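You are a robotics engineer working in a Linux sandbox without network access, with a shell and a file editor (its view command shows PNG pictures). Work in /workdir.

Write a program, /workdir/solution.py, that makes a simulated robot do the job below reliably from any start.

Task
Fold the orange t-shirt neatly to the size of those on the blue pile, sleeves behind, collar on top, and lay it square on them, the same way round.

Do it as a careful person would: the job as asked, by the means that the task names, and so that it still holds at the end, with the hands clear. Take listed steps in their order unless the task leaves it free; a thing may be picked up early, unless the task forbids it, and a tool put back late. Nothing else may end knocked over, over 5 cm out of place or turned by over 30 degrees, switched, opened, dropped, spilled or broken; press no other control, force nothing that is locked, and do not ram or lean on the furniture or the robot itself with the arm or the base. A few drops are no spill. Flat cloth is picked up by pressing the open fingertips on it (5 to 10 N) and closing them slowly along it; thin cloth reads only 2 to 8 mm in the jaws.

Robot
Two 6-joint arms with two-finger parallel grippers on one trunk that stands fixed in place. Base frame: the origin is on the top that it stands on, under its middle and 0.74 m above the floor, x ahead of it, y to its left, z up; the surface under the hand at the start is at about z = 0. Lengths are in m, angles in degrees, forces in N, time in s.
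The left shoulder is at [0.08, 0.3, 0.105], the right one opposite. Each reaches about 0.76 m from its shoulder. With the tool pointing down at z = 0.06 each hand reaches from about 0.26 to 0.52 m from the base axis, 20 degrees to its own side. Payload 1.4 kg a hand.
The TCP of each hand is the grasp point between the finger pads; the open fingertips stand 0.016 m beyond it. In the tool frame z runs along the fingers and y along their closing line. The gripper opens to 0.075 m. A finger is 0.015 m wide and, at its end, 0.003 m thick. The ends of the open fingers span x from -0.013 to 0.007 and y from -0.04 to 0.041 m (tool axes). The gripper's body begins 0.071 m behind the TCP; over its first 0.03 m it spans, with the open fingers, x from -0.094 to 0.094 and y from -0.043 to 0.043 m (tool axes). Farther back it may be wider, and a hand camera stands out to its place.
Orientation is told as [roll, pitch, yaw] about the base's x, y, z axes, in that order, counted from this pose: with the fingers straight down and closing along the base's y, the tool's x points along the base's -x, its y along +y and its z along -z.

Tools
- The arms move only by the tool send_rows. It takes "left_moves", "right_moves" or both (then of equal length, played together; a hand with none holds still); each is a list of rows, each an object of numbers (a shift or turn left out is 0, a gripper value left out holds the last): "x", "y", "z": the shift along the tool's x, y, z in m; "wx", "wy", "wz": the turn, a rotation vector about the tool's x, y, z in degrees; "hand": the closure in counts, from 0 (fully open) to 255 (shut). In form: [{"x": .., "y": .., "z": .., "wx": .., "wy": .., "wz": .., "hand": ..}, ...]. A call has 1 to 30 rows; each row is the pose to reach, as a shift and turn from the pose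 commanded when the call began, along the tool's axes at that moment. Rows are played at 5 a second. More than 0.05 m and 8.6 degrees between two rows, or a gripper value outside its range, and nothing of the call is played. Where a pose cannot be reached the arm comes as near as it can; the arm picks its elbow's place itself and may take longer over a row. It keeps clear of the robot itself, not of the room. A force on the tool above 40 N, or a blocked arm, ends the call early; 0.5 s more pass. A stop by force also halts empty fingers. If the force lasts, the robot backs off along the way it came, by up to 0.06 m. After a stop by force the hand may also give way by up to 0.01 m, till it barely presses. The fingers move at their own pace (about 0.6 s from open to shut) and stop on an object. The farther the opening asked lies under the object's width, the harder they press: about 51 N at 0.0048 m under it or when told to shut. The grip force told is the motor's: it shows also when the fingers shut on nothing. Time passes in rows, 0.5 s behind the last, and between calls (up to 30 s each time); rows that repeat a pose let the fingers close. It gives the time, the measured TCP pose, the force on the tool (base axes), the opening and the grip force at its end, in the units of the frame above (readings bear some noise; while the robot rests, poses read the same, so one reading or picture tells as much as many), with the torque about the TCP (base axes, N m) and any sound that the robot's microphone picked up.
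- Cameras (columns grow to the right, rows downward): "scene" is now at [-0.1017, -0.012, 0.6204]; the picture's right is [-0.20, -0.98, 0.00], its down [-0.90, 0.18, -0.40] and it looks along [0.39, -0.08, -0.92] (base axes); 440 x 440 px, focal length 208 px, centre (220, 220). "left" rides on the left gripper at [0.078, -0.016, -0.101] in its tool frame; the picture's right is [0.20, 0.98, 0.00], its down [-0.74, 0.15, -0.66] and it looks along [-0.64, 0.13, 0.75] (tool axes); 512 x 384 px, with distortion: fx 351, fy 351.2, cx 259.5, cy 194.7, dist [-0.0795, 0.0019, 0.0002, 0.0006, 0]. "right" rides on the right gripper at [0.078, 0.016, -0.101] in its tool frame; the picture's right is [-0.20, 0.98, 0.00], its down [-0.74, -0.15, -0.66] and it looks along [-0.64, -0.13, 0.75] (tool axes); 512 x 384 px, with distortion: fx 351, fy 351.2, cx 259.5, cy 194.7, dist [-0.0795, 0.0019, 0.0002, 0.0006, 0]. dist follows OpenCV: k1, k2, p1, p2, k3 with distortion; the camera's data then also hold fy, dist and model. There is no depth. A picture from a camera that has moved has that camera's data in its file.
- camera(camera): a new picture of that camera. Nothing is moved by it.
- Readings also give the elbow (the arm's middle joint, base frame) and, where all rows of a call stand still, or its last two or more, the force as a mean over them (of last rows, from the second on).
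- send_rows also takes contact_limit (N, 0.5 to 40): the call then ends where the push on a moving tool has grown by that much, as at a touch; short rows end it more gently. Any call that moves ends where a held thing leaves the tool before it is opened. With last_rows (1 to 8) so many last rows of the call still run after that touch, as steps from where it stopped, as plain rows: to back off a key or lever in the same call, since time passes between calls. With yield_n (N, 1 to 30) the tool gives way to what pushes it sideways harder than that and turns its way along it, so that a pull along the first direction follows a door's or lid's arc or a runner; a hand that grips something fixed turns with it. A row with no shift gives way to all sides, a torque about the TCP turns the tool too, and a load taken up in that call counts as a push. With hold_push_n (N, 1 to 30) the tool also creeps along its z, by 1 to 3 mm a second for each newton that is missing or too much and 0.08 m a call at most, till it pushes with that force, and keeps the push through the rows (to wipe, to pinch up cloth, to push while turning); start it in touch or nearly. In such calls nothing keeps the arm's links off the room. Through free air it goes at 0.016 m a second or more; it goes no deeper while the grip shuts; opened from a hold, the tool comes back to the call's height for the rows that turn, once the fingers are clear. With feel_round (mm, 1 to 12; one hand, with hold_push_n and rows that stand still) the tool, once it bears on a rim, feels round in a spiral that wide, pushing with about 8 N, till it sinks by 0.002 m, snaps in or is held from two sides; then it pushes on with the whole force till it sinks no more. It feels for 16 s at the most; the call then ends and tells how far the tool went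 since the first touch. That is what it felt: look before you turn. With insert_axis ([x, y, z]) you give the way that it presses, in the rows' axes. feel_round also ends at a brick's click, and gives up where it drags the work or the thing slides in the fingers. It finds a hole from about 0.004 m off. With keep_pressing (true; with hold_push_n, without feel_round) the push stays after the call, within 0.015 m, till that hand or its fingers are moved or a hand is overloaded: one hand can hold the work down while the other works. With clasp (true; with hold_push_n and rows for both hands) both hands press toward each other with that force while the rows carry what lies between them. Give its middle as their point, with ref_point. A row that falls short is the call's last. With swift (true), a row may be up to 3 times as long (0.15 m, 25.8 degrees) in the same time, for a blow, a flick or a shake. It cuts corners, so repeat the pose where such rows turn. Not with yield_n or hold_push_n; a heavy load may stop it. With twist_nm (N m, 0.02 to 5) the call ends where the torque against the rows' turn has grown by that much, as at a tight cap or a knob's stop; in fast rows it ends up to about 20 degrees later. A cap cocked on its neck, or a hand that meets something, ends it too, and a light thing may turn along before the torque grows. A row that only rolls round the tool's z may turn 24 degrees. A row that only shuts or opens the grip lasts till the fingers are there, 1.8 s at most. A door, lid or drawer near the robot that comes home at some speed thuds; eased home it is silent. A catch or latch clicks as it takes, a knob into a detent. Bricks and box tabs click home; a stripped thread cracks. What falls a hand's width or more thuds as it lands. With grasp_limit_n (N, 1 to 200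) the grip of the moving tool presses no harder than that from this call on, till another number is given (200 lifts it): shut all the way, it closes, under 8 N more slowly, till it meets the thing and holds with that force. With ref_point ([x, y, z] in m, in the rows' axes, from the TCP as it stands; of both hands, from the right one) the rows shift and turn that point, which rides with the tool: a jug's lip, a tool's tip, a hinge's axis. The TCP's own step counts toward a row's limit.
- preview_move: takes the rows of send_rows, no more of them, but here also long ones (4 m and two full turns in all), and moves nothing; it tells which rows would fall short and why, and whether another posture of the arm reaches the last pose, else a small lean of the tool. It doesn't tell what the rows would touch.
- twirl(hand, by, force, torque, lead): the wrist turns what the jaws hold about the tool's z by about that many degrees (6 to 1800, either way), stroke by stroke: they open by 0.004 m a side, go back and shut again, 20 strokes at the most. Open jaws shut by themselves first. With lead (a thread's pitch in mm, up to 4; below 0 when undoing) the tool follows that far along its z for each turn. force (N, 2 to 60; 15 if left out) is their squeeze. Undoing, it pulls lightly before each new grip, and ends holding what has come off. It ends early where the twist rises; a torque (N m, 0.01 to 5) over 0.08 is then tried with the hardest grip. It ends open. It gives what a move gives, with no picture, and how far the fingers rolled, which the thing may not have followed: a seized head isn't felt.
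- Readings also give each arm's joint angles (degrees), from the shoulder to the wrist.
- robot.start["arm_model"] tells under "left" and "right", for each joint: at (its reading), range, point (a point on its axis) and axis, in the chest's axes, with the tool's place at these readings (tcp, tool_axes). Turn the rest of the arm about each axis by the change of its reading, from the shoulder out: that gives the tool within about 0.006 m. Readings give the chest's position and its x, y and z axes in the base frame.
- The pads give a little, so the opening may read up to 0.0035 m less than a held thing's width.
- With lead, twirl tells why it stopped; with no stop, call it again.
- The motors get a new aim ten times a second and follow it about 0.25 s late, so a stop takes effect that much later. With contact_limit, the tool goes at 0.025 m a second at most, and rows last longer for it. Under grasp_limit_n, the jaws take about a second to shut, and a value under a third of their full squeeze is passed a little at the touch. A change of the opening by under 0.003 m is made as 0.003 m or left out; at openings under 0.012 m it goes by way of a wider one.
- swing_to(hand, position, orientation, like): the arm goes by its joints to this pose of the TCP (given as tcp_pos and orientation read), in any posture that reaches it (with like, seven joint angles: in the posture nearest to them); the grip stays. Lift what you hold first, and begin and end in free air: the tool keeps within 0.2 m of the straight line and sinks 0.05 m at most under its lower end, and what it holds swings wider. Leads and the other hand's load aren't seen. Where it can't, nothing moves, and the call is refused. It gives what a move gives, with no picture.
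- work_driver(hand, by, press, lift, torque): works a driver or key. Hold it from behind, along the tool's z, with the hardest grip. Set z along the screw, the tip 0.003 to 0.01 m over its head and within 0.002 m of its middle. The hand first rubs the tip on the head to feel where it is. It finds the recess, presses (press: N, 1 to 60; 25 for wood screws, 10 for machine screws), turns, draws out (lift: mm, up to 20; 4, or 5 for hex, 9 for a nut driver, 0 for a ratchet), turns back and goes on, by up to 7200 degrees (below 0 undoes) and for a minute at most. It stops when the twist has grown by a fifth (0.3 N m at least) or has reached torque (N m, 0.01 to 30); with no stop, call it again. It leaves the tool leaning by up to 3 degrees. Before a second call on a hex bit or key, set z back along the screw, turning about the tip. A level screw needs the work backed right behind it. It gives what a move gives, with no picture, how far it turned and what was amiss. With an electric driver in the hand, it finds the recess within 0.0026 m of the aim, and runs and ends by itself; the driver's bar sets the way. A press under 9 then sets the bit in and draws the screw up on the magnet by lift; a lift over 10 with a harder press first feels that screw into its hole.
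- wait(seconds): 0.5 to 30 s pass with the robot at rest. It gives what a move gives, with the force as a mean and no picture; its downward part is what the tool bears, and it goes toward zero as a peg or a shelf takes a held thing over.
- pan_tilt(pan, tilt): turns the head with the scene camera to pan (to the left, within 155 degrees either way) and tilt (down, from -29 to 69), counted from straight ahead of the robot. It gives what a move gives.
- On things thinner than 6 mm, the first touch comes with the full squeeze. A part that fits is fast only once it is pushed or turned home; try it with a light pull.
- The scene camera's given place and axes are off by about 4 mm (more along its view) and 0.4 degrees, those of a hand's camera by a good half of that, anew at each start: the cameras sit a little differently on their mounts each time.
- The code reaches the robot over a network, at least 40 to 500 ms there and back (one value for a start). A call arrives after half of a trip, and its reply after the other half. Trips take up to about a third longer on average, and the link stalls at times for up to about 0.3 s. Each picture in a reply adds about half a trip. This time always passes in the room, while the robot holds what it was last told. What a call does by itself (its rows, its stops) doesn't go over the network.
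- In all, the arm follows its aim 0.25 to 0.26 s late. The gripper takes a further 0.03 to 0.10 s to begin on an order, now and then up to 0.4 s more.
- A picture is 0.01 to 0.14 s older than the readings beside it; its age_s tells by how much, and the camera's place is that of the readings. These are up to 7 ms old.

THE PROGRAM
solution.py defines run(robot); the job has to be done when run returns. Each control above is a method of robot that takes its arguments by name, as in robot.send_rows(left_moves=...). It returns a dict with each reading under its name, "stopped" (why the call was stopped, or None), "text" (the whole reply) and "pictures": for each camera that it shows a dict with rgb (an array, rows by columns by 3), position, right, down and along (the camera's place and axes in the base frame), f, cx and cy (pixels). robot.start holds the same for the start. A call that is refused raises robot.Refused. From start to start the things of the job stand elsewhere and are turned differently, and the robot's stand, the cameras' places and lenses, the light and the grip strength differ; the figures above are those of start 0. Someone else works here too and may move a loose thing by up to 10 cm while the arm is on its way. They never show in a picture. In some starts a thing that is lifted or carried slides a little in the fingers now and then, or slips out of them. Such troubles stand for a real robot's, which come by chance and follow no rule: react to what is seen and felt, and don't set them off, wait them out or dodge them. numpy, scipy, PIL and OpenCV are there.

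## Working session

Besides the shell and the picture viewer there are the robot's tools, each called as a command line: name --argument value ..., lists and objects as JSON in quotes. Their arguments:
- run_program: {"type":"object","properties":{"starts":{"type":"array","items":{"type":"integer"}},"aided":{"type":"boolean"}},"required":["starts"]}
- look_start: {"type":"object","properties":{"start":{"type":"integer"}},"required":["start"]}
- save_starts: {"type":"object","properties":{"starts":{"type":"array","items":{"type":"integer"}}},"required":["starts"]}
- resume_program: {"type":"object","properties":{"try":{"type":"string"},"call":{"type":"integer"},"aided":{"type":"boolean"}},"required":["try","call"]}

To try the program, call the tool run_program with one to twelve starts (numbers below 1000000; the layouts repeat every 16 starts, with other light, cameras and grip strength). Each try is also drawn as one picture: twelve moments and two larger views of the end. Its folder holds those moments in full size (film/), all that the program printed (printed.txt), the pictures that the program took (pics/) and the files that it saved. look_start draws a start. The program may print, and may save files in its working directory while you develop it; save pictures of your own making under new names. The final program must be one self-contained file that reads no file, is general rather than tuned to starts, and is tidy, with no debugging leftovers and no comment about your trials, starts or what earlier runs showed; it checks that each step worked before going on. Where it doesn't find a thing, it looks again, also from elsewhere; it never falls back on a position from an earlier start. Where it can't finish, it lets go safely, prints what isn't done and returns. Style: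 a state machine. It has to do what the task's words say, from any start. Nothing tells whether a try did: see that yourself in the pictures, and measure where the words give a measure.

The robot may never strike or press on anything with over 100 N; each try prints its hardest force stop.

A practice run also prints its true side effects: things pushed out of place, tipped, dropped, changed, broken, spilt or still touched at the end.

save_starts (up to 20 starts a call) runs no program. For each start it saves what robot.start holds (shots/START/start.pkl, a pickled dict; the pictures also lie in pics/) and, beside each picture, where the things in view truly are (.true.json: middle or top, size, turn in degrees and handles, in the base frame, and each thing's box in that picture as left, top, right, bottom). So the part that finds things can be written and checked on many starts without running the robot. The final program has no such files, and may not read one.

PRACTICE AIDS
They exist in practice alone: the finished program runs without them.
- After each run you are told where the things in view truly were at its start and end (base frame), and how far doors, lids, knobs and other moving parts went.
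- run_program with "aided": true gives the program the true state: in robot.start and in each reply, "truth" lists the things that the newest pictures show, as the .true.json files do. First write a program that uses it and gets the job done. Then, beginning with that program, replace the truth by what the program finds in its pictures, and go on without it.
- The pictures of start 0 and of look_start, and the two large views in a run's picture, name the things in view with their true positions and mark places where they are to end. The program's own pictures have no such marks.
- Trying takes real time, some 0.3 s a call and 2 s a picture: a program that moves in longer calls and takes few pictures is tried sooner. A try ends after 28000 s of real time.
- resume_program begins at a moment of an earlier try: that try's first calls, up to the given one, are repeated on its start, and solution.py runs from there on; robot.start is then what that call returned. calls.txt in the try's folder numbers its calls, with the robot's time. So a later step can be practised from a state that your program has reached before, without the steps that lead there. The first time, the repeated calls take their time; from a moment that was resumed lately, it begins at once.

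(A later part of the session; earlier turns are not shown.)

```bash
cd /workdir && cat dev/sheet.py dev/pick.py dev/dig.sh dev/dbg.py dev/show.py dev/mk.sh dev/cap.py; python3 dev/sheet.py 068 . 220 32 33 34 35 37 39; python3 dev/pinches.py 068
```

```text
import sys,glob,cv2,numpy as np,re
# sheet.py RUN pattern width starts... : one row per start
run,pat,w=sys.argv[1],sys.argv[2],int(sys.argv[3]); starts=sys.argv[4:] or sorted((d.split('start')[-1] for d in glob.glob(f'/workdir/runs/{run}_*')),key=int)
cols=1760//w; cells=[]
for s in starts:
    fs=[f for f in sorted(glob.glob(f'/workdir/runs/{run}_*start{s}/t*.jpg')) if re.search(pat,f.split('/')[-1])]
    row=[]
    for f in fs:
        im=cv2.imread(f); h=int(w*0.72); k=min(w/im.shape[1],h/im.shape[0]); im=cv2.resize(im,None,fx=k,fy=k,interpolation=cv2.INTER_AREA if k<1 else cv2.INTER_CUBIC)[:h,:w]
        c=np.zeros((h,w,3),np.uint8); c[:im.shape[0],:im.shape[1]]=im
        t=f's{s} '+f.split('/')[-1][1:-4]; cv2.putText(c,t,(2,12),0,0.45,(0,0,0),3); cv2.putText(c,t,(2,12),0,0.45,(0,255,255),1); row.append(c)
    cells.append(row)
n=max(map(len,cells)); blank=np.zeros((int(w*0.72),w,3),np.uint8)
if n<=cols//2 or n==1:
    flat=[c for r in cells for c in r+[blank]*(n-len(r))]; cols=cols//n*n
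else:
    cols=min(cols,n); flat=[c for r in cells for c in r+[blank]*(-len(r)%cols)]
flat+=[blank]*(-len(flat)%cols)
cv2.imwrite('/tmp/a.png',np.vstack([np.hstack(flat[i:i+cols]) for i in range(0,len(flat),cols)]))
# pick.py RUN width s:n,n,n ... : chosen top views, larger
import sys,glob,cv2,numpy as np
run,w=sys.argv[1],int(sys.argv[2]); ims=[]
for a in sys.argv[3:]:
    s,ns=a.split(':')
    for n in ns.split(','):
        for f in sorted(glob.glob(f'/workdir/runs/{run}_*start{s}/t{int(n):03d}*.jpg')):
            im=cv2.imread(f); k=w/im.shape[1]; im=cv2.resize(im,None,fx=k,fy=k,interpolation=cv2.INTER_AREA if k<1 else cv2.INTER_CUBIC)
            t=f's{s} '+f.split('/')[-1][1:-4]; cv2.putText(im,t,(2,12),0,0.45,(0,0,0),3); cv2.putText(im,t,(2,12),0,0.45,(0,255,255),1); ims.append(im)
c=1760//w; c=min(c,len(ims)); ims+=[ims[0]*0]*(-len(ims)%c)
cv2.imwrite('/tmp/a.png',np.vstack([np.hstack(ims[i:i+c]) for i in range(0,len(ims),c)]))
#!/bin/bash
# dig.sh RUN START [from] : log digest
grep -hE "^#|STOP" /workdir/runs/$1_*start$2/log.txt | sed -E 's/np.float[0-9]+//g; s/([0-9]\.[0-9]{4})[0-9]+/\1/g' | grep -v "STATE assess\|holds {}\|corners" | awk -v f=${3:-0} -v t=${4:-9999} '{n=$1; sub("#","",n); if (n+0>=f && n+0<=t) print}' | cut -c1-230
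import os,time,pickle,warnings,traceback,json
warnings.simplefilter('ignore')
START=int(''.join(ch for ch in os.getcwd().split('start')[-1].split('_')[0] if ch.isdigit()) or 0) if 'start' in os.getcwd() else -1
class Spy:
    def __init__(s,r): s.r=r; s.start=r.start; s.n=0; s.log=open('log.txt','w'); s.truth=r.start.get('truth'); s.t0=time.time(); s.clock=0
    def note(s,*a): print('#%d t%.0f'%(s.n,s.clock),*a,file=s.log,flush=True)
    def __getattr__(s,name):
        def f(**k):
            s.n+=1
            try: r=getattr(s.r,name)(**k)
            except Exception as e:
                print(s.n,name,'REFUSED',e,file=s.log,flush=True); raise
            s.clock=r.get('clock',s.clock)
            if r.get('truth') is not None: s.truth=r['truth']
            msg=''
            if 'left_tcp_pos' in r:
                for h in ('left','right'):
                    if h+'_moves' in k or k.get('hand')==h: msg+=' %s %s F%s w%.4f g%.0f'%(h[0].upper(),r[h+'_tcp_pos'],r[h+'_ft_force'],r[h+'_gripper_width'],r[h+'_grip_force'])
                if name=='send_rows': msg+=' n=%d'%len(k.get('left_moves') or k.get('right_moves'))
            if r.get('stopped'): msg+=' STOP '+str(r['stopped'])
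            if name=='send_rows':
                extra=[l for l in r['text'].split('\n') if not l.startswith(('left_','right_','chest','clock','head pan','left joints allow','right joints allow'))]
                if extra: msg+=' | '+' | '.join(extra)
            if name=='camera':
                pickle.dump({'pic':r['pictures'][k['camera']],'truth':r.get('truth')},open('cam%03d.pkl'%s.n,'wb'))
                msg+=' '+k['camera']
                for t in r.get('truth') or []:
                    if 'orange' in t['name']: msg+=' oc %s neck %s open %s top %s'%(t.get('own_corners'),t.get('neck'),t.get('lies_open'),t.get('top_z'))
            print('  %d %s t%.1f w%.0f%s'%(s.n,name,s.clock,time.time()-s.t0,msg),file=s.log,flush=True)
            return r
        return f
    def tee(s):
        t=[x for x in s.truth or [] if 'orange' in x['name']]
        return t[0] if t else None
def save_top(spy,view,tag,pts=(),lines=(),truth=True):
    im=np.ascontiguousarray(view[...,::-1]).copy()
    t=spy.tee() if truth else None
    if t and 'own_corners' in t:
        for p,c,l in zip(t['own_corners']+[t['neck']],[(0,255,0)]*2+[(255,255,0)]*2+[(255,0,255)],'01234'):
            cv2.circle(im,tuple(int(v) for v in to_cell(np.array(p[:2]))),3,c,-1)
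    for p in pts: cv2.drawMarker(im,tuple(int(v) for v in to_cell(np.array(p[:2]))),(0,0,255),cv2.MARKER_CROSS,9,1)
    for l in lines: cv2.polylines(im,[to_cell(np.array(l)[:,:2]).round().astype(np.int32)],False,(255,255,255),1)
    cv2.imwrite('t%03d_%s.jpg'%(spy.n,tag),im[50:410,50:550],[cv2.IMWRITE_JPEG_QUALITY,92])
# show.py RUN_DIR items: cam numbers; 'zN' gives a top zoom
import sys,pickle
sys.path.insert(0,'/workdir/dev')
from zoom import *
import glob
d=glob.glob('/workdir/runs/'+sys.argv[1]+'*')[0] if not sys.argv[1].startswith('/') else sys.argv[1]
ims=[]; H=int(sys.argv[2])
for a in sys.argv[3:]:
    if a[0]=='z': im=zoom(f'{d}/cam{int(a[1:]):03d}.pkl',X=(0.07,0.62),Y=(-0.45,0.42))
    else:
        p=pickle.load(open(f'{d}/cam{int(a):03d}.pkl','rb'))['pic']; im=p['rgb'][...,::-1]
        if 'dist' in p: im=im[::-1,::-1]
    k=H/im.shape[0]; im=cv2.resize(im,None,fx=k,fy=k,interpolation=cv2.INTER_AREA if k<1 else cv2.INTER_CUBIC); cv2.putText(im,a,(3,14),0,0.5,(0,255,255),1); ims.append(im)
rows=[[]]
for im in ims:
    if sum(i.shape[1] for i in rows[-1])+im.shape[1]>1800: rows.append([])
    rows[-1].append(im)
rows=[np.hstack(r) for r in rows]; w=max(r.shape[1] for r in rows)
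cv2.imwrite('/tmp/a.png',np.vstack([np.pad(r,((0,0),(0,w-r.shape[1]),(0,0))) for r in rows]))
#!/bin/bash
cd /workdir; cat src/*.py dev/dbg.py "$@" > solution.py; python3 -c "import ast;ast.parse(open('solution.py').read())"; date
TIME_CAP=210
239
s32 #92 turn_o fit0.81 att0 l r0.36 z0.0182 lag-0.0080 F5.3 w0.0
s33 #8 spread fit0.26 att0 l r0.38 z0.0209 lag-0.0030 F-0.3 w0.0
s33 #11 spread fit0.26 att1 l r0.38 z0.0219 lag-0.0060 F2.6 w0.0
s33 #14 spread fit0.26 att2 l r0.37 z0.0232 lag-0.0093 F5.0 w0.0
s34 #8 spread fit0.27 att0 l r0.32 z0.0227 lag-0.0053 F3.5 w0.0
s34 #8 spread fit0.27 att0 r r0.43 z0.0254 lag-0.0087 F5.0 w0.0
s34 #11 spread fit0.27 att1 l r0.31 z0.0224 lag-0.0069 F5.8 w-1
s34 #83 spread fit0.66 att0 l r0.51 z0.0360 lag-0.0264 F1.3 w0.0
s34 #113 spread fit0.48 att0 l r0.51 z0.0240 lag-0.0146 F7.1 w0.0
s34 #116 spread fit0.48 att1 l r0.52 z0.0376 lag-0.0298 F4.6 w0.0
s35 #8 spread fit0.26 att0 r r0.47 z0.0274 lag-0.0104 F4.9 w0.0
s35 #11 spread fit0.26 att1 r r0.47 z0.0272 lag-0.0123 F5.5 w0.0
s35 #14 spread fit0.26 att2 r r0.47 z0.0269 lag-0.0139 F6.6 w0.0
s35 #21 spread fit0.26 att0 r r0.47 z0.0290 lag-0.0135 F4.9 w0.0
s35 #24 spread fit0.26 att1 r r0.48 z0.0290 lag-0.0155 F8.0 w0.0
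s35 #27 spread fit0.26 att2 r r0.48 z0.0284 lag-0.0169 F9.4 w0.0
s37 #8 spread fit0.27 att0 l r0.31 z0.0241 lag-0.0059 F2.4 w0.0
s37 #11 spread fit0.27 att1 l r0.30 z0.0234 lag-0.0072 F5.5 w0.0
s37 #94 turn_o fit1.09 att0 r r0.53 z0.0227 lag-0.0137 F6.7 w0.0
s39 #8 spread fit0.26 att0 l r0.35 z0.0207 lag-0.0029 F0.8 w0.0
s39 #11 spread fit0.26 att1 l r0.35 z0.0197 lag-0.0039 F1.0 w0.0
s39 #14 spread fit0.26 att2 l r0.34 z0.0194 lag-0.0056 F3.5 w0.0
s40 #8 spread fit0.26 att0 l r0.38 z0.0214 lag-0.0037 F1.3 w0.0
s40 #11 spread fit0.26 att1 l r0.37 z0.0193 lag-0.0036 F0.7 w0.0
s40 #14 spread fit0.26 att2 l r0.36 z0.0192 lag-0.0055 F3.1 w0.0
s40 #39 turn_o fit1.08 att0 r r0.62 z0.0316 lag-0.0244 F3.5 w0.0
s40 #42 turn_o fit1.08 att1 r r0.61 z0.0272 lag-0.0219 F-0.5 w0.0
s40 #61 turn_o fit1.31 att0 r r0.54 z0.0247 lag-0.0158 F6.7 w0.0
s40 #93 fold_f fit0.85 att0 l r0.46 z0.0230 lag-0.0113 F2.3 w0.0
s41 #8 spread fit0.26 att0 l r0.31 z0.0220 lag-0.0049 F4.1 w0.0
s41 #127 fold_f fit0.90 att0 l r0.37 z0.0212 lag-0.0099 F5.9 w0.0
s41 #130 fold_f fit0.90 att1 l r0.37 z0.0209 lag-0.0116 F7.7 w0.0
s41 #133 fold_f fit0.90 att2 l r0.37 z0.0213 lag-0.0140 F8.5 w0.0
s42 #8 spread fit0.25 att0 l r0.28 z0.0212 lag-0.0035 F2.4 w0.0
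s42 #81 spread fit0.82 att0 r r0.33 z0.0482 lag-0.0380 F19.1 w0.0
s43 #96 turn_o fit0.92 att0 l r0.45 z0.0546 lag-0.0454 F0.6 w0.0
s43 #96 turn_o fit0.92 att0 r r0.18 z0.0338 lag-0.0235 F2.3 w0.0
s43 #99 turn_o fit0.92 att1 l r0.45 z0.0528 lag-0.0456 F1.1 w0.0
s43 #99 turn_o fit0.92 att1 r r0.18 z0.0317 lag-0.0234 F1.3 w0.0
s43 #102 turn_o fit0.92 att2 l r0.45 z0.0498 lag-0.0446 F0.6 w0.0
s43 #102 turn_o fit0.92 att2 r r0.17 z0.0299 lag-0.0236 F1.2 w0.0
s45 #8 spread fit0.26 att0 l r0.22 z0.0218 lag-0.0041 F3.8 w0.0
s45 #11 spread fit0.26 att1 l r0.22 z0.0197 lag-0.0040 F2.2 w0.0
s45 #14 spread fit0.26 att2 l r0.22 z0.0199 lag-0.0062 F6.7 w-1
s45 #41 spread fit0.65 att0 l r0.41 z0.0489 lag-0.0386 F1.5 w0.0
s45 #41 spread fit0.65 att0 r r0.41 z0.0331 lag-0.0229 F1.5 w0.0
s45 #44 spread fit0.65 att1 l r0.41 z0.0478 lag-0.0395 F0.9 w0.0
s45 #44 spread fit0.65 att1 r r0.41 z0.0327 lag-0.0245 F1.5 w0.0
s45 #47 spread fit0.65 att2 l r0.40 z0.0451 lag-0.0388 F1.1 w0.0
s45 #47 spread fit0.65 att2 r r0.41 z0.0311 lag-0.0249 F0.0 w0.0
s45 #56 spread fit0.64 att0 l r0.41 z0.0495 lag-0.0392 F-0.2 w0.0
s45 #59 spread fit0.64 att1 l r0.41 z0.0481 lag-0.0398 F0.9 w0.0
s45 #62 spread fit0.64 att2 l r0.40 z0.0464 lag-0.0401 F1.5 w0.0
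s45 #71 spread fit0.65 att0 l r0.15 z0.0237 lag-0.0143 F-0.7 w0.0
s45 #71 spread fit0.65 att0 r r0.41 z0.0344 lag-0.0242 F1.0 w0.0
s45 #74 spread fit0.65 att1 r r0.41 z0.0320 lag-0.0238 F0.9 w0.0
s45 #77 spread fit0.65 att2 r r0.41 z0.0312 lag-0.0250 F0.5 w0.0
s45 #86 spread fit0.66 att0 r r0.41 z0.0326 lag-0.0224 F0.5 w0.0
s45 #89 spread fit0.66 att1 r r0.41 z0.0312 lag-0.0230 F0.3 w0.0
s45 #92 spread fit0.66 att2 r r0.41 z0.0304 lag-0.0242 F0.7 w0.0
s45 #101 spread fit0.71 att0 l r0.41 z0.0484 lag-0.0404 F0.9 w0.0
s45 #104 spread fit0.71 att1 l r0.40 z0.0472 lag-0.0400 F0.4 w0.0
s45 #107 spread fit0.71 att2 l r0.40 z0.0435 lag-0.0383 F1.4 w0.0
s45 #116 spread fit0.71 att0 l r0.53 z0.0386 lag-0.0277 F-0.2 w0.0
s45 #119 spread fit0.71 att1 l r0.52 z0.0422 lag-0.0334 F1.8 w0.0
s45 #122 spread fit0.71 att2 l r0.51 z0.0395 lag-0.0327 F0.8 w0.0
flat 0.768361581920904 177
F 0 3 38 0.29
F 3 4 17 0.94
F 4 5 29 0.97
F 5 7 49 0.92
F 7 10 26 0.88
F 10 30 14 0.93
r 0 0.2 15 0.73 F/lag 1000.0
r 0.2 0.3 16 1.0 F/lag 839.0
r 0.3 0.4 36 0.81 F/lag 598.0
r 0.4 0.5 88 0.77 F/lag 483.0
r 0.5 0.55 19 0.58 F/lag 424.0
r 0.55 0.8 3 0.33 F/lag 63.0
```

View /tmp/a.png

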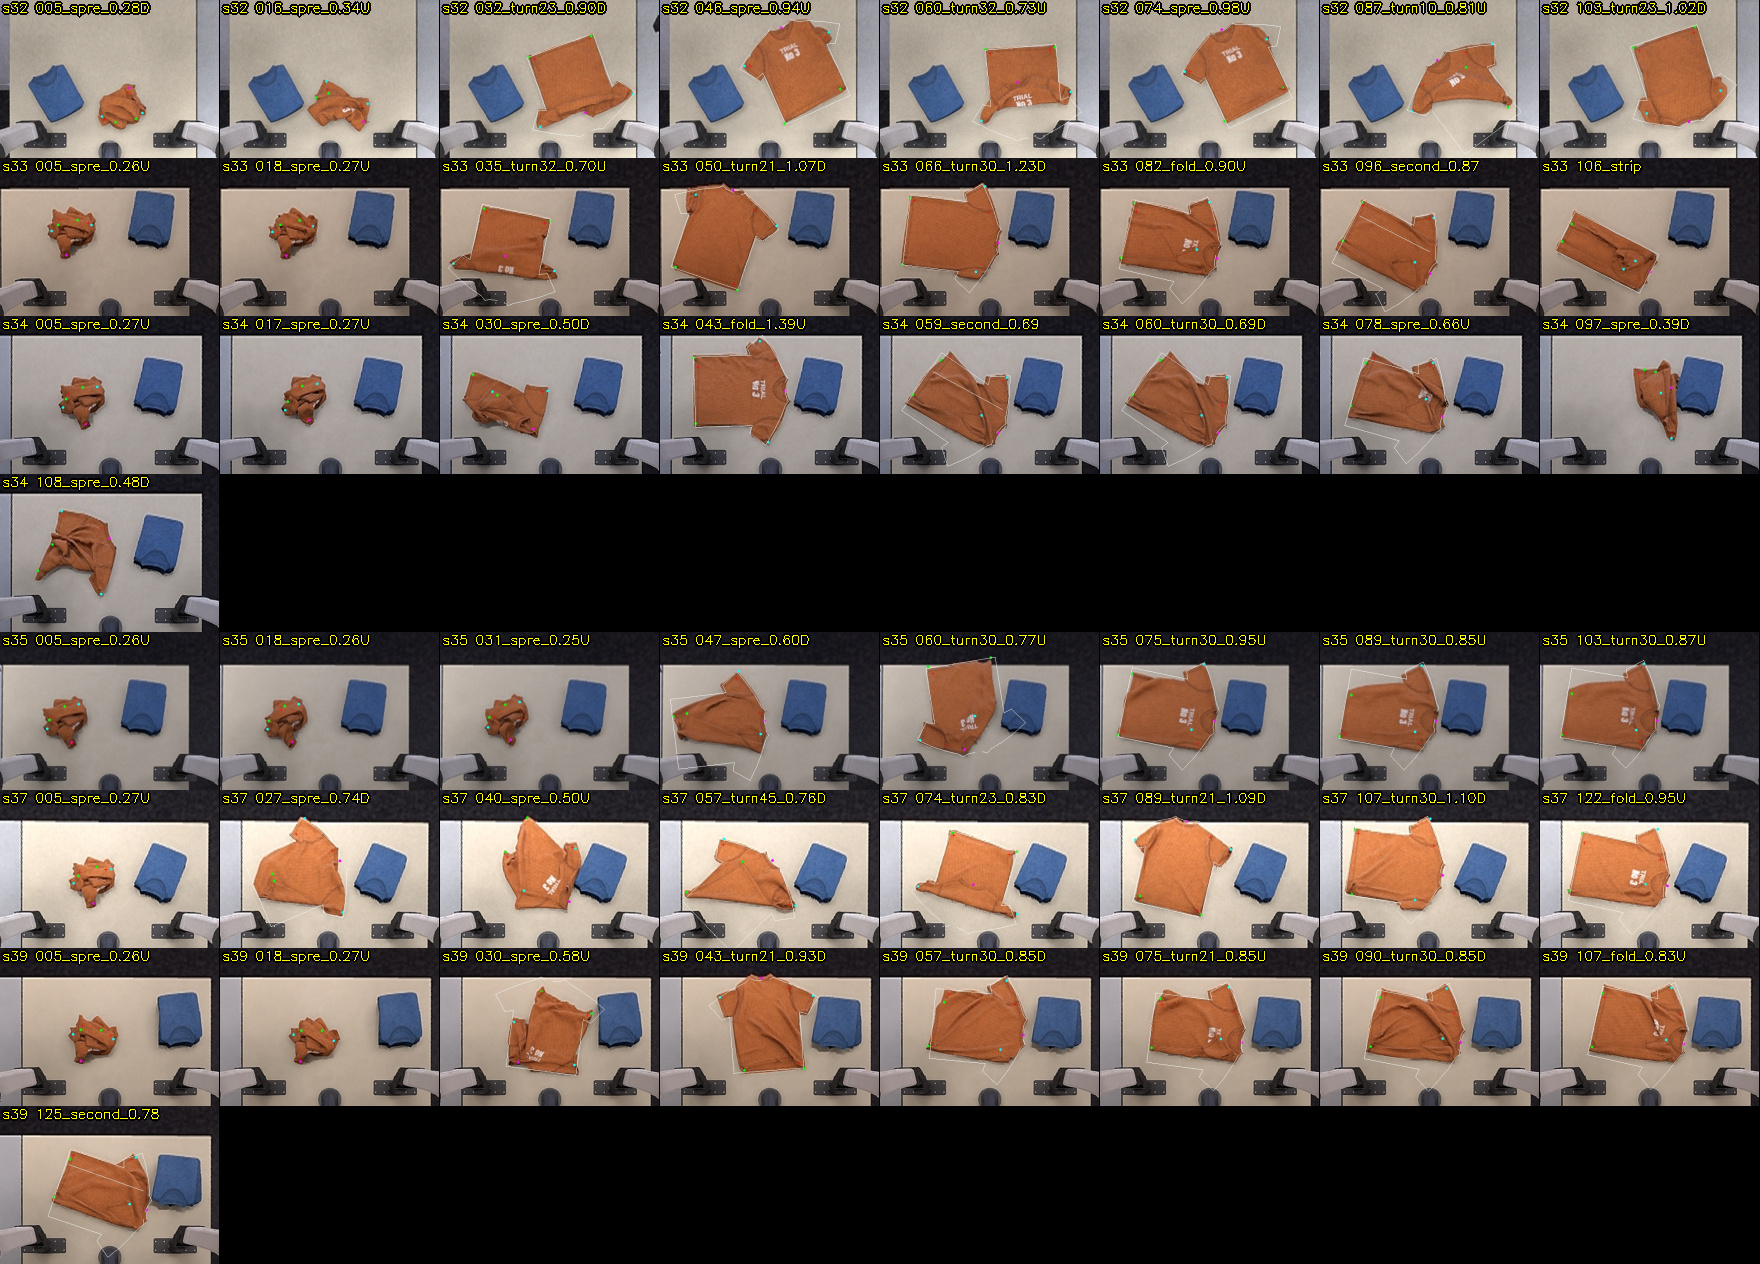

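```bash
cd /workdir && python3 dev/sheet.py 068 . 220 40 41 42 43 44 45
```

```text
(no output)
```

View /tmp/a.png

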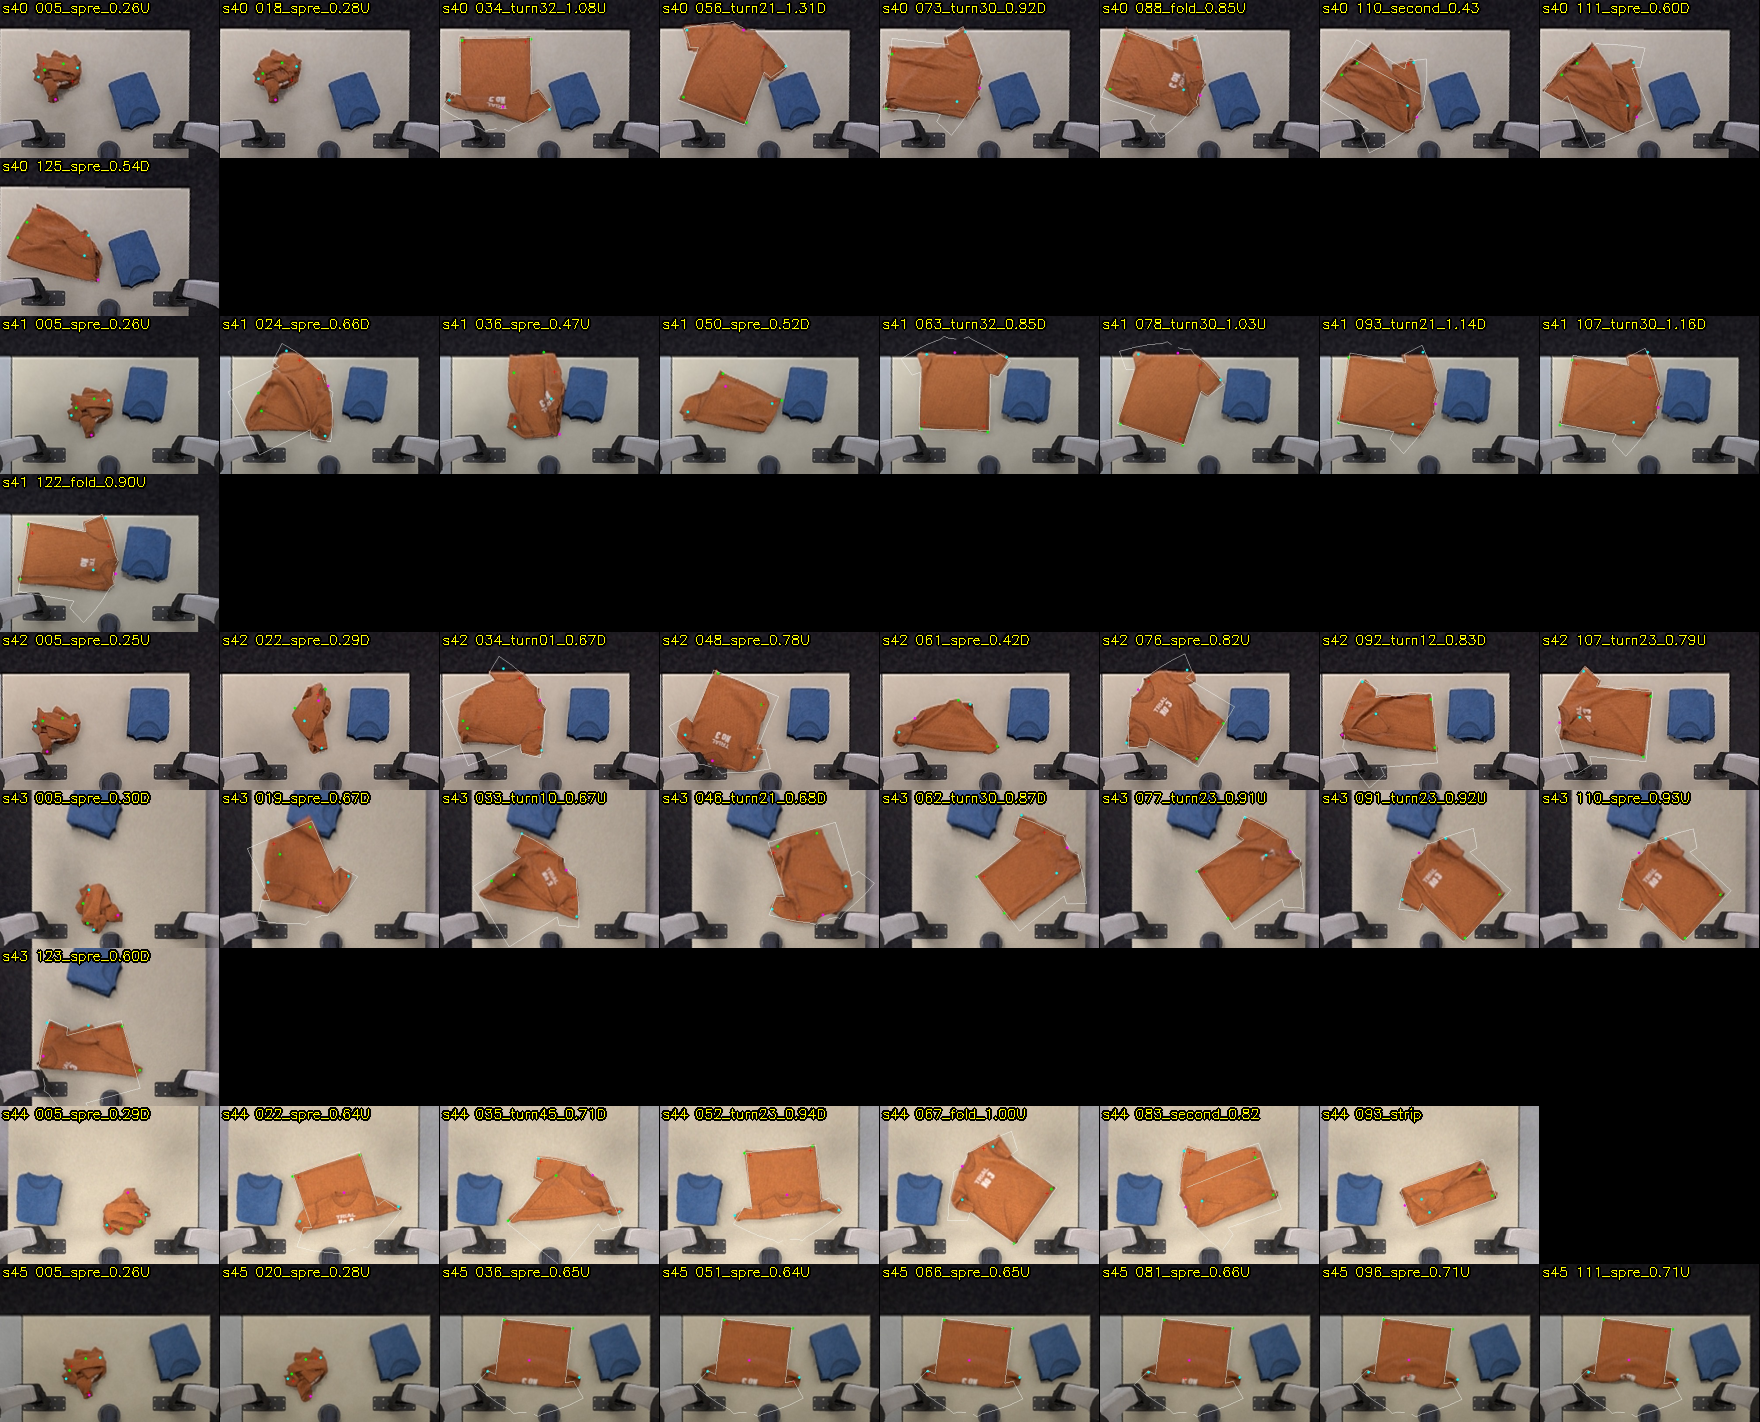

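```bash
cd /workdir && grep -n "" runs/068_start45/log.txt | sed -E 's/np.float[0-9]+//g' | sed -n '20,75p' | cut -c1-330
```

```text
20:  11 send_rows t22.6 w114 L [0.2496, 0.193, 0.0197] F[0.6, 0.5, 2.2] w0.0648 g0 n=5
21:#11 t23 touch {'left': ([-0.0005, 0.0012, -0.004], 2.2)}
22:  12 send_rows t26.2 w148 L [0.2283, 0.1772, 0.0434] F[0.0, 0.4, -4.8] w0.0000 g38 n=14
23:#12 t26 held {'left': 0.0}
24:  13 send_rows t27.5 w159 L [0.2481, 0.1941, 0.0533] F[-5.8, 4.9, -2.4] w0.0648 g0 n=3
25:  14 send_rows t29.2 w176 L [0.2437, 0.1864, 0.0199] F[1.2, -0.8, 6.7] w0.0648 g0 n=5
26:#14 t29 touch {'left': ([-0.0005, 0.0009, -0.0062], 6.7)}
27:  15 send_rows t31.8 w201 L [0.2399, 0.1812, 0.0192] F[-0.2, 0.0, 0.3] w0.0097 g0 n=18 STOP stopped in row 9 (left hand): the force on the tool passed its limit at 40 N (the readings are from after the stop); the commanded pose is now the measured one | stops so far: 1, the hardest at 40 N | stopped in row 9 (left hand): the 
28:#15 t32 TROUBLE a move ended early: stopped in row 9 (left hand): the force on the tool passed its limit at 40 N (the readings are from after the stop); the commanded pose is now the measured one
29:#15 t32 STATE recover
30:  16 send_rows t33.0 w214 L [0.2302, 0.1656, 0.0301] F[-2.0, -3.7, 4.6] w0.0742 g0 R [0.1124, 0.0951, 0.0425] F[-0.7, -0.8, -0.5] w0.0748 g0 n=3 | stops so far: 1, the hardest at 40 N
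31:#16 t33 STATE assess
32:  17 send_rows t34.7 w225 L [0.2382, 0.1776, 0.1665] F[-5.2, 0.6, -4.1] w0.0748 g0 R [0.1125, 0.0967, 0.1604] F[2.4, 8.8, 4.6] w0.0748 g0 n=4 | stops so far: 1, the hardest at 40 N
33:  18 swing_to t35.8 w228 L [0.3863, 0.3092, 0.3474] F[-2.6, -1.0, -6.9] w0.0748 g0
34:  19 swing_to t37.5 w229 R [0.3854, -0.3088, 0.3454] F[2.3, -2.4, 2.5] w0.0748 g0
35:  20 camera t37.5 w229 scene oc [[0.265, 0.11, 0.002], [0.2, 0.173, 0.003], [0.177, 0.191, 0.001], [0.274, 0.041, 0.001]] neck [0.097, 0.088, 0.002] open 0.2 top 0.077
36:#20 t38 FIT 0.28 up 1 exp 0 [0.0, 0.73, 0.0, 0.0, 0.0, 0.56] hem 0.00
37:#20 t38 holds {}
38:#20 t38 corners [([0.26, 0.13], 0.9), ([0.21, 0.15], 0.79), ([0.17, 0.17], 0.85), ([0.1, 0.1], 0.92), ([0.21, 0.05], 0.78), ([0.27, 0.06], 0.9)] (('left', 2), ('right', 5))
39:#20 t38 STATE spread
40:  21 send_rows t41.1 w233 L [0.1534, 0.1974, 0.0965] F[2.1, -1.2, 1.8] w0.0640 g0 R [0.3046, 0.0602, 0.0936] F[4.7, 8.2, 2.2] w0.0667 g0 n=6 | stops so far: 1, the hardest at 40 N
41:  22 send_rows t42.3 w237 L [0.1536, 0.1968, 0.0567] F[2.0, -2.7, 2.7] w0.0640 g0 R [0.3055, 0.0617, 0.0544] F[0.4, 0.9, 1.8] w0.0667 g0 n=2 | stops so far: 1, the hardest at 40 N
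42:  23 send_rows t44.0 w251 L [0.1537, 0.1943, 0.0212] F[-0.6, -0.5, 1.7] w0.0640 g0 R [0.306, 0.0647, 0.0231] F[0.1, 0.7, 2.6] w0.0667 g0 n=5 | stops so far: 1, the hardest at 40 N
43:#23 t44 touch {'left': ([-0.0012, 0.0001, -0.0034], 1.7), 'right': ([-0.001, -0.0011, -0.006], 2.6)}
44:  24 send_rows t48.2 w293 L [0.1705, 0.1669, 0.0453] F[2.5, 1.2, -2.0] w0.0035 g53 R [0.2745, 0.0557, 0.0399] F[-5.3, -7.8, -3.5] w0.0030 g10 n=17 | stops so far: 1, the hardest at 40 N
45:#24 t48 held {'left': 0.0035, 'right': 0.003}
46:  25 send_rows t51.2 w322 L [0.3897, 0.1385, 0.485] F[1.1, -2.2, 1.0] w0.0032 g53 R [0.3837, -0.0236, 0.4846] F[-4.8, -2.7, -9.6] w0.0027 g7 n=9 | stops so far: 1, the hardest at 40 N
47:#25 t51 span 0.147 lag 0.0019
48:  26 send_rows t52.1 w329 L [0.3932, 0.1567, 0.4843] F[-3.9, -0.7, -12.2] w0.0032 g53 R [0.3815, -0.043, 0.4838] F[2.5, 2.2, 6.3] w0.0027 g7 n=1 | stops so far: 1, the hardest at 40 N
49:#26 t52 span 0.187 lag 0.0031
50:  27 send_rows t53.6 w340 L [0.3921, 0.177, 0.486] F[0.0, -1.4, 1.8] w0.0032 g53 R [0.38, -0.063, 0.4881] F[1.7, 3.0, 8.5] w0.0027 g6 n=3 | stops so far: 1, the hardest at 40 N
51:#27 t54 span 0.227 lag 0.0019
52:  28 send_rows t54.7 w349 L [0.3935, 0.1964, 0.4859] F[2.3, -3.3, 2.0] w0.0030 g53 R [0.3807, -0.0799, 0.4866] F[3.3, 2.1, 7.4] w0.0027 g6 n=2 | stops so far: 1, the hardest at 40 N
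53:#28 t55 span 0.267 lag 0.0043
54:  29 send_rows t55.7 w359 L [0.3947, 0.2148, 0.4851] F[3.3, 0.2, 8.4] w0.0030 g53 R [0.3776, -0.1002, 0.4859] F[-2.4, -2.7, -9.2] w0.0027 g6 n=1 | stops so far: 1, the hardest at 40 N
55:#29 t56 span 0.307 lag 0.0043
56:  30 send_rows t56.8 w365 L [0.3955, 0.234, 0.4858] F[-1.9, -2.2, -6.3] w0.0030 g53 R [0.3767, -0.1205, 0.4856] F[-0.9, 1.0, -2.8] w0.0027 g7 n=1 | stops so far: 1, the hardest at 40 N
57:#30 t57 span 0.347 lag 0.0036
58:  31 send_rows t57.7 w372 L [0.3954, 0.2513, 0.4867] F[-0.4, 1.7, -4.3] w0.0030 g52 R [0.3744, -0.1372, 0.4856] F[-1.7, -2.1, -11.4] w0.0027 g7 n=1 | stops so far: 1, the hardest at 40 N
59:#31 t58 span 0.387 lag 0.0084
60:  32 send_rows t58.6 w378 L [0.3961, 0.2689, 0.4866] F[2.0, -3.9, 6.1] w0.0030 g53 R [0.373, -0.1546, 0.486] F[-0.2, 0.0, -5.9] w0.0027 g7 n=1 | stops so far: 1, the hardest at 40 N
61:#32 t59 span 0.427 lag 0.0122
62:#32 t59 lay [0.15 0.09] -7.0 depth 0.361 20 20
63:  33 send_rows t63.7 w422 L [0.1934, 0.2919, 0.0358] F[0.9, -0.7, 0.8] w0.0030 g54 R [0.1329, -0.1137, 0.0338] F[-2.3, -5.1, -1.6] w0.0024 g6 n=20 | left hand out of reach, approached as far as the arm can: row 19 (row 19: the arm would meet the robot's body; short by 0.004 m and 1.0 degrees) | stops so far: 1, the hardest at
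64:  34 send_rows t65.7 w431 L [0.1958, 0.2927, 0.1058] F[0.0, 0.8, -1.2] w0.0602 g0 R [0.1331, -0.1198, 0.107] F[-0.3, -0.2, 2.1] w0.0594 g0 n=4 | stops so far: 1, the hardest at 40 N
65:#34 t66 STATE assess
66:  35 send_rows t67.7 w432 L [0.3716, 0.3175, 0.3766] F[-0.1, -1.3, -0.6] w0.0748 g0 R [0.3901, -0.3312, 0.3504] F[-0.7, 2.6, 1.2] w0.0745 g0 n=6 | stops so far: 1, the hardest at 40 N
67:  36 camera t67.7 w433 scene oc [[0.407, -0.104, 0.002], [0.446, 0.207, 0.011], [0.211, 0.283, 0.023], [0.184, -0.134, 0.017]] neck [0.261, 0.094, 0.007] open 0.68 top 0.04
68:#36 t68 FIT 0.65 up 1 exp 0 [0.0, 0.0, 1.0, 1.0, 0.18, 0.12] hem 1.00
69:#36 t68 holds {}
70:#36 t68 corners [([0.43, 0.19], 0.98), ([0.2, 0.28], 0.42), ([0.18, 0.14], 0.11), ([0.18, 0.11], 0.31), ([0.17, 0.04], 0.2), ([0.16, -0.11], 0.45), ([0.39, -0.07], 0.93)] (('left', 0), ('right', 6))
71:#36 t68 STATE spread
72:  37 send_rows t70.7 w436 L [0.4553, 0.2155, 0.1212] F[9.6, -2.3, 2.8] w0.0478 g0 R [0.4154, -0.0935, 0.1031] F[9.0, 4.7, 3.2] w0.0475 g0 n=5 | stops so far: 1, the hardest at 40 N
73:  38 send_rows t71.8 w437 L [0.4606, 0.2117, 0.0847] F[0.9, 0.2, 0.7] w0.0478 g0 R [0.4184, -0.0922, 0.067] F[-10.7, -5.8, -3.5] w0.0475 g0 n=2 | stops so far: 1, the hardest at 40 N
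74:  39 camera t71.8 w438 left oc [[0.407, -0.104, 0.002], [0.446, 0.207, 0.011], [0.211, 0.283, 0.023], [0.184, -0.134, 0.017]] neck [0.261, 0.094, 0.007] open 0.68 top 0.04
75:#39 t72 shift left [ 0.002 -0.01 ] fit 0.96 lag [-0.0127 -0.0049 -0.0384] tilt 4
```

```bash
cd /workdir && grep -n -B8 -A22 "TROUBLE" runs/068_start43/log.txt | sed -E 's/np.float[0-9]+//g' | head -48 | cut -c1-400
```

```text
192-#99 t159 touch {'left': ([0.0025, 0.002, -0.0456], 1.1), 'right': ([-0.0005, 0.0006, -0.0234], 1.3)}
193-  100 send_rows t162.0 w760 L [0.0534, -0.142, 0.0729] F[-2.6, 6.0, -3.2] w0.0000 g42 R [0.2302, -0.302, 0.0578] F[0.7, 1.1, -1.6] w0.0000 g43 n=12
194-#100 t162 held {'left': 0.0, 'right': 0.0}
195-  101 send_rows t163.3 w761 L [0.056, -0.147, 0.0879] F[-0.9, 0.1, -0.4] w0.0480 g0 R [0.2332, -0.3252, 0.0668] F[-1.2, 1.1, -0.4] w0.0482 g0 n=1
196-  102 send_rows t164.8 w763 L [0.0617, -0.1498, 0.0498] F[1.5, -2.2, 0.6] w0.0480 g0 R [0.2317, -0.3168, 0.0299] F[0.1, -0.5, 1.2] w0.0482 g0 n=5
197-#102 t165 touch {'left': ([0.0018, 0.0019, -0.0446], 0.6), 'right': ([0.0008, 0.0001, -0.0236], 1.2)}
198-  103 send_rows t168.0 w775 L [0.0627, -0.1401, 0.0706] F[-3.5, 6.0, -2.8] w0.0000 g37 R [0.2295, -0.2932, 0.0604] F[1.3, -0.4, 0.3] w0.0000 g42 n=12
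199-#103 t168 held {'left': 0.0, 'right': 0.0}
200:#103 t168 TROUBLE the fingers keep closing on nothing
201-#103 t168 STATE recover
202-  104 send_rows t169.1 w776 L [0.0632, -0.1394, 0.0749] F[0.8, -2.2, -1.0] w0.0749 g0 R [0.2303, -0.293, 0.0625] F[-1.4, -1.5, -0.2] w0.0749 g0 n=3
203-#104 t169 STATE assess
204-  105 send_rows t171.4 w778 L [0.3913, 0.3664, 0.2825] F[-0.6, -1.3, 2.0] w0.0749 g0 R [0.3856, -0.3098, 0.366] F[2.7, 0.8, 5.1] w0.0749 g0 n=7
205:#105 t171 TROUBLE a move ended early: it fell short
206-#105 t171 STATE recover
207-  106 send_rows t172.6 w778 L [0.3916, 0.3667, 0.2825] F[0.0, 0.1, -1.1] w0.0749 g0 R [0.3854, -0.3099, 0.3686] F[0.3, 0.9, -0.9] w0.0749 g0 n=3
208-#106 t173 STATE assess
209-  107 send_rows t173.3 w779 L [0.3916, 0.3667, 0.2825] F[-0.5, -0.4, -1.4] w0.0749 g0 R [0.3854, -0.3099, 0.3686] F[0.2, 0.3, -0.5] w0.0749 g0 n=1
210-  108 swing_to t174.3 w779 L [0.3858, 0.3094, 0.345] F[-0.6, 1.0, -3.9] w0.0749 g0
211-  109 swing_to t175.1 w780 R [0.3855, -0.31, 0.3456] F[3.1, 0.5, 4.9] w0.0749 g0
212-  110 camera t175.1 w780 scene oc [[0.025, -0.16, 0.002], [0.224, -0.321, 0.007], [0.479, -0.074, 0.008], [0.202, 0.124, 0.001]] neck [0.413, 0.048, 0.002] open 0.84 top 0.045
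213-#110 t175 FIT 0.93 up 1 exp 1 [0.73, 1.0, 1.0, 0.29, 0.0, 0.31] hem 0.95
214-#110 t175 holds {(2, 3): 5.3, (3, 2): 47.8, (1, 2): 21.5, (2, 1): 27.4}
215-#110 t175 corners [([0.42, -0.0], 0.73), ([0.36, 0.06], 0.79), ([0.21, 0.11], 0.73), ([0.18, 0.06], 0.57), ([0.04, -0.15], 0.57), ([0.23, -0.31], 0.55), ([0.41, -0.13], 0.59), ([0.46, -0.06], 0.77)] (('left', 1), ('right', 5))
216-#110 t175 STATE spread
217-  111 send_rows t177.6 w783 L [0.374, 0.0778, 0.0848] F[2.3, -1.7, 2.6] w0.0480 g0 R [0.2297, -0.3347, 0.0873] F[-0.2, -0.6, 3.5] w0.0475 g0 n=5
218-  112 send_rows t178.5 w784 L [0.3766, 0.0766, 0.0481] F[-9.5, 6.7, -2.3] w0.0480 g0 R [0.2283, -0.3358, 0.0481] F[0.0, 0.4, 2.4] w0.0475 g0 n=2
219-  113 camera t178.5 w784 left oc [[0.025, -0.16, 0.002], [0.224, -0.321, 0.007], [0.479, -0.074, 0.008], [0.202, 0.124, 0.001]] neck [0.413, 0.048, 0.002] open 0.84 top 0.045
220-#113 t178 shift left [0.006 0.002] fit 0.90 lag [ 0.0013  0.0011 -0.0018] tilt 4
221-  114 camera t178.5 w785 right oc [[0.025, -0.16, 0.002], [0.224, -0.321, 0.007], [0.479, -0.074, 0.008], [0.202, 0.124, 0.001]] neck [0.413, 0.048, 0.002] open 0.84 top 0.045
222-#114 t178 shift right [0.002 0.   ] fit 0.97 lag [-0.0005  0.0009 -0.0018] tilt 4
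223-  115 send_rows t180.3 w789 L [0.3852, 0.0793, 0.0179] F[-3.1, 1.8, 3.3] w0.0480 g0 R [0.2303, -0.3355, 0.0185] F[0.3, -0.6, 8.2] w0.0475 g0 n=5
224-#115 t180 touch {'left': ([-0.0006, 0.001, -0.0076], 3.3), 'right': ([-0.0007, 0.0011, -0.0082], 8.2)}
225-  116 send_rows t183.3 w813 L [0.3706, 0.0643, 0.0345] F[-1.4, 0.8, -3.6] w0.0019 g46 R [0.2276, -0.311, 0.0388] F[3.6, -1.0, 0.5] w0.0036 g55 n=12
226-#116 t183 held {'left': 0.0019, 'right': 0.0036}
227-  117 send_rows t185.9 w833 L [0.4094, 0.2748, 0.4862] F[3.9, -0.1, 9.3] w0.0019 g46 R [0.3631, -0.1266, 0.4876] F[-2.7, -1.8, -11.3] w0.0036 g55 n=9
```

```bash
cd /workdir && grep -h "out of reach" runs/06[78]_*/log.txt | sed -E 's/np.float[0-9]+//g' | cut -c1-900 | head -12; grep -c "out of reach" runs/06[78]_*/log.txt | grep -v ":0"; sed -n 30,36p runs/068_start45/calls.txt | cut -c1-600
```

```text
  93 send_rows t152.1 w742 L [0.0515, -0.1562, 0.0686] F[-3.1, 10.5, -1.2] w0.0480 g0 R [0.2301, -0.3356, 0.0603] F[-0.4, 2.6, 2.8] w0.0473 g0 n=3 | left hand out of reach, approached as far as the arm can: row 2 (row 2: the arm would meet the robot's body; short by 0.009 m and 5.0 degrees)
  96 send_rows t153.6 w745 L [0.0443, -0.1542, 0.0546] F[1.1, -0.7, 0.6] w0.0480 g0 R [0.2337, -0.3349, 0.0338] F[-0.4, -0.1, 2.3] w0.0473 g0 n=5 | left hand out of reach, approached as far as the arm can: row 3 (row 3: the arm would meet the robot's body; short by 0.013 m and 0.0 degrees)
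  33 send_rows t63.7 w422 L [0.1934, 0.2919, 0.0358] F[0.9, -0.7, 0.8] w0.0030 g54 R [0.1329, -0.1137, 0.0338] F[-2.3, -5.1, -1.6] w0.0024 g6 n=20 | left hand out of reach, approached as far as the arm can: row 19 (row 19: the arm would meet the robot's body; short by 0.004 m and 1.0 degrees) | stops so far: 1, the hardest at 40 N
runs/068_start43/log.txt:2
runs/068_start45/log.txt:1
30 56.8 s send_rows
31 57.7 s send_rows
32 58.6 s send_rows
33 63.7 s send_rows
34 65.7 s send_rows
35 67.7 s send_rows
36 67.9 s camera
```

```bash
cd /workdir && cat dev/exp28.py dev/exp29.py; grep -n "def strip\|def take_sh\|def shoulders" -A22 dev/common.py | head -80; grep -h STRIP runs/06[78]_*/log.txt; python3 dev/pick.py 068 580 33:96,106 44:83,93
```

```text
def run(robot):
    robot,H=resync(robot,pile=(0.398,0.166,112))
    try:
        v=look(H,0.006); pile=H.table.pile
        c,a,L,W=rect_of(v,A([1,0.])) if 'fk' not in os.getcwd() else (A([0.274,-0.115]),direction(-0.1),0.422,0.19)
        l=left_of(a); robot.note(c,a,L,W)
        top=c+a*L/2; sg={'left':1,'right':-1}; off=W/2-0.022
        P={s:top-a*0.053+l*sg[s]*off for s in SIDES}
        inw={s:-rot2(np.radians(20)*sg[s])@a for s in SIDES}
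        F=choose2(H,{s:(P[s]-inw[s]*0.02,inw[s]) for s in SIDES},slack=10,lean=np.radians(4))
        real=pinch6(H,{s:(P[s],inw[s],F[s]) for s in SIDES},orange_patch(v),0.005,op=0.046,z=-0.004,cams=True)
        e=-pile.axis; O=pile.point(pile.length/2,0)
        def go(pts,**k): H.follow({s:[(at(m+left_of(d)*sg[s]*(off+0.004)+(real[s]-P[s])*0.5,z),turned([0,0,1],heading(d)-heading(a)-np.radians(tw)*sg[s])@F[s],None) for m,d,z,tw in pts] for s in SIDES},**k)
        m=top-a*0.053
        go([(m,a,0.06,0),(m-a*0.05,a,0.17,5),(A([0.29,-0.1]),a,0.31,10)],step=0.035)
        robot.camera(camera='scene')
        go([(A([0.255,0.0]),direction(0.2),0.31,15),(O-e*0.03+left_of(e)*0.015,e,0.31,20)],step=0.03)
        robot.camera(camera='scene')
        go([(O+e*0.1,e,0.31,20),(O+e*0.17,e,0.305,20)],step=0.03)
        robot.camera(camera='scene')
        go([(O+e*0.235,e,0.30,20)],step=0.03)
        robot.camera(camera='scene')
    except Exception as e:
        robot.note('EXC',traceback.format_exc()); print('EXC',e)
def run(robot):
    robot,H=resync(robot,here=True,pile=(0.398,0.166,112))
    try:
        pile=H.table.pile; e=-pile.axis; O=pile.point(pile.length/2,0); l=left_of(e); sg={'left':1,'right':-1}; off=0.078
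        F={s:H.aim[s][1] for s in SIDES}
        def go(pts,fr=None,**k): H.follow({s:[(at(O+e*q+l*(t+sg[s]*off),z),None if fr is None else fr[s],None) for q,t,z in pts] for s in SIDES},**k)
        go([(0.25,-0.06,0.305),(0.27,-0.06,0.305),(0.275,-0.0,0.30)],step=0.03)
        robot.camera(camera='scene')
        G=choose2(H,{s:(O+e*0.04+l*sg[s]*off,rot2(-np.radians(10)*sg[s])@e) for s in SIDES},slack=10,z=0.05,keep=True)
        go([(0.24,0,0.26),(0.17,0,0.205)],G,step=0.03)
        robot.camera(camera='scene')
        go([(0.07,0,0.11),(0.04,0,0.062)],G,step=0.03)
        for s in SIDES: robot.camera(camera=s)
        H.follow({s:[(H.tip(s)+at(-e*q,z),None,o) for q,z,o in ((0,0,0.),(0,0,0.025),(0,0,0.025),(0.012,0.002,0.025),(0.025,0.012,0.025),(0.035,0.05,0.025),(0.035,0.08,0.025))] for s in SIDES})
        park(H); look(H); peek(H,'right',A([0.39,0.16,0.05]),dist=0.3,elev=35); park(H); peek(H,'left',A([0.39,0.16,0.05]),dist=0.33,elev=50)
    except Exception as e:
        robot.note('EXC',traceback.format_exc()); print('EXC',e)
#118 t194 STRIP [ 0.302 -0.06 ] 117.0 0.389 x 0.193 fill 0.99
#106 t184 STRIP [0.27  0.194] -117.0 0.429 x 0.198 fill 1.00
#93 t156 STRIP [ 0.301 -0.085] 110.0 0.401 x 0.192 fill 1.00
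```

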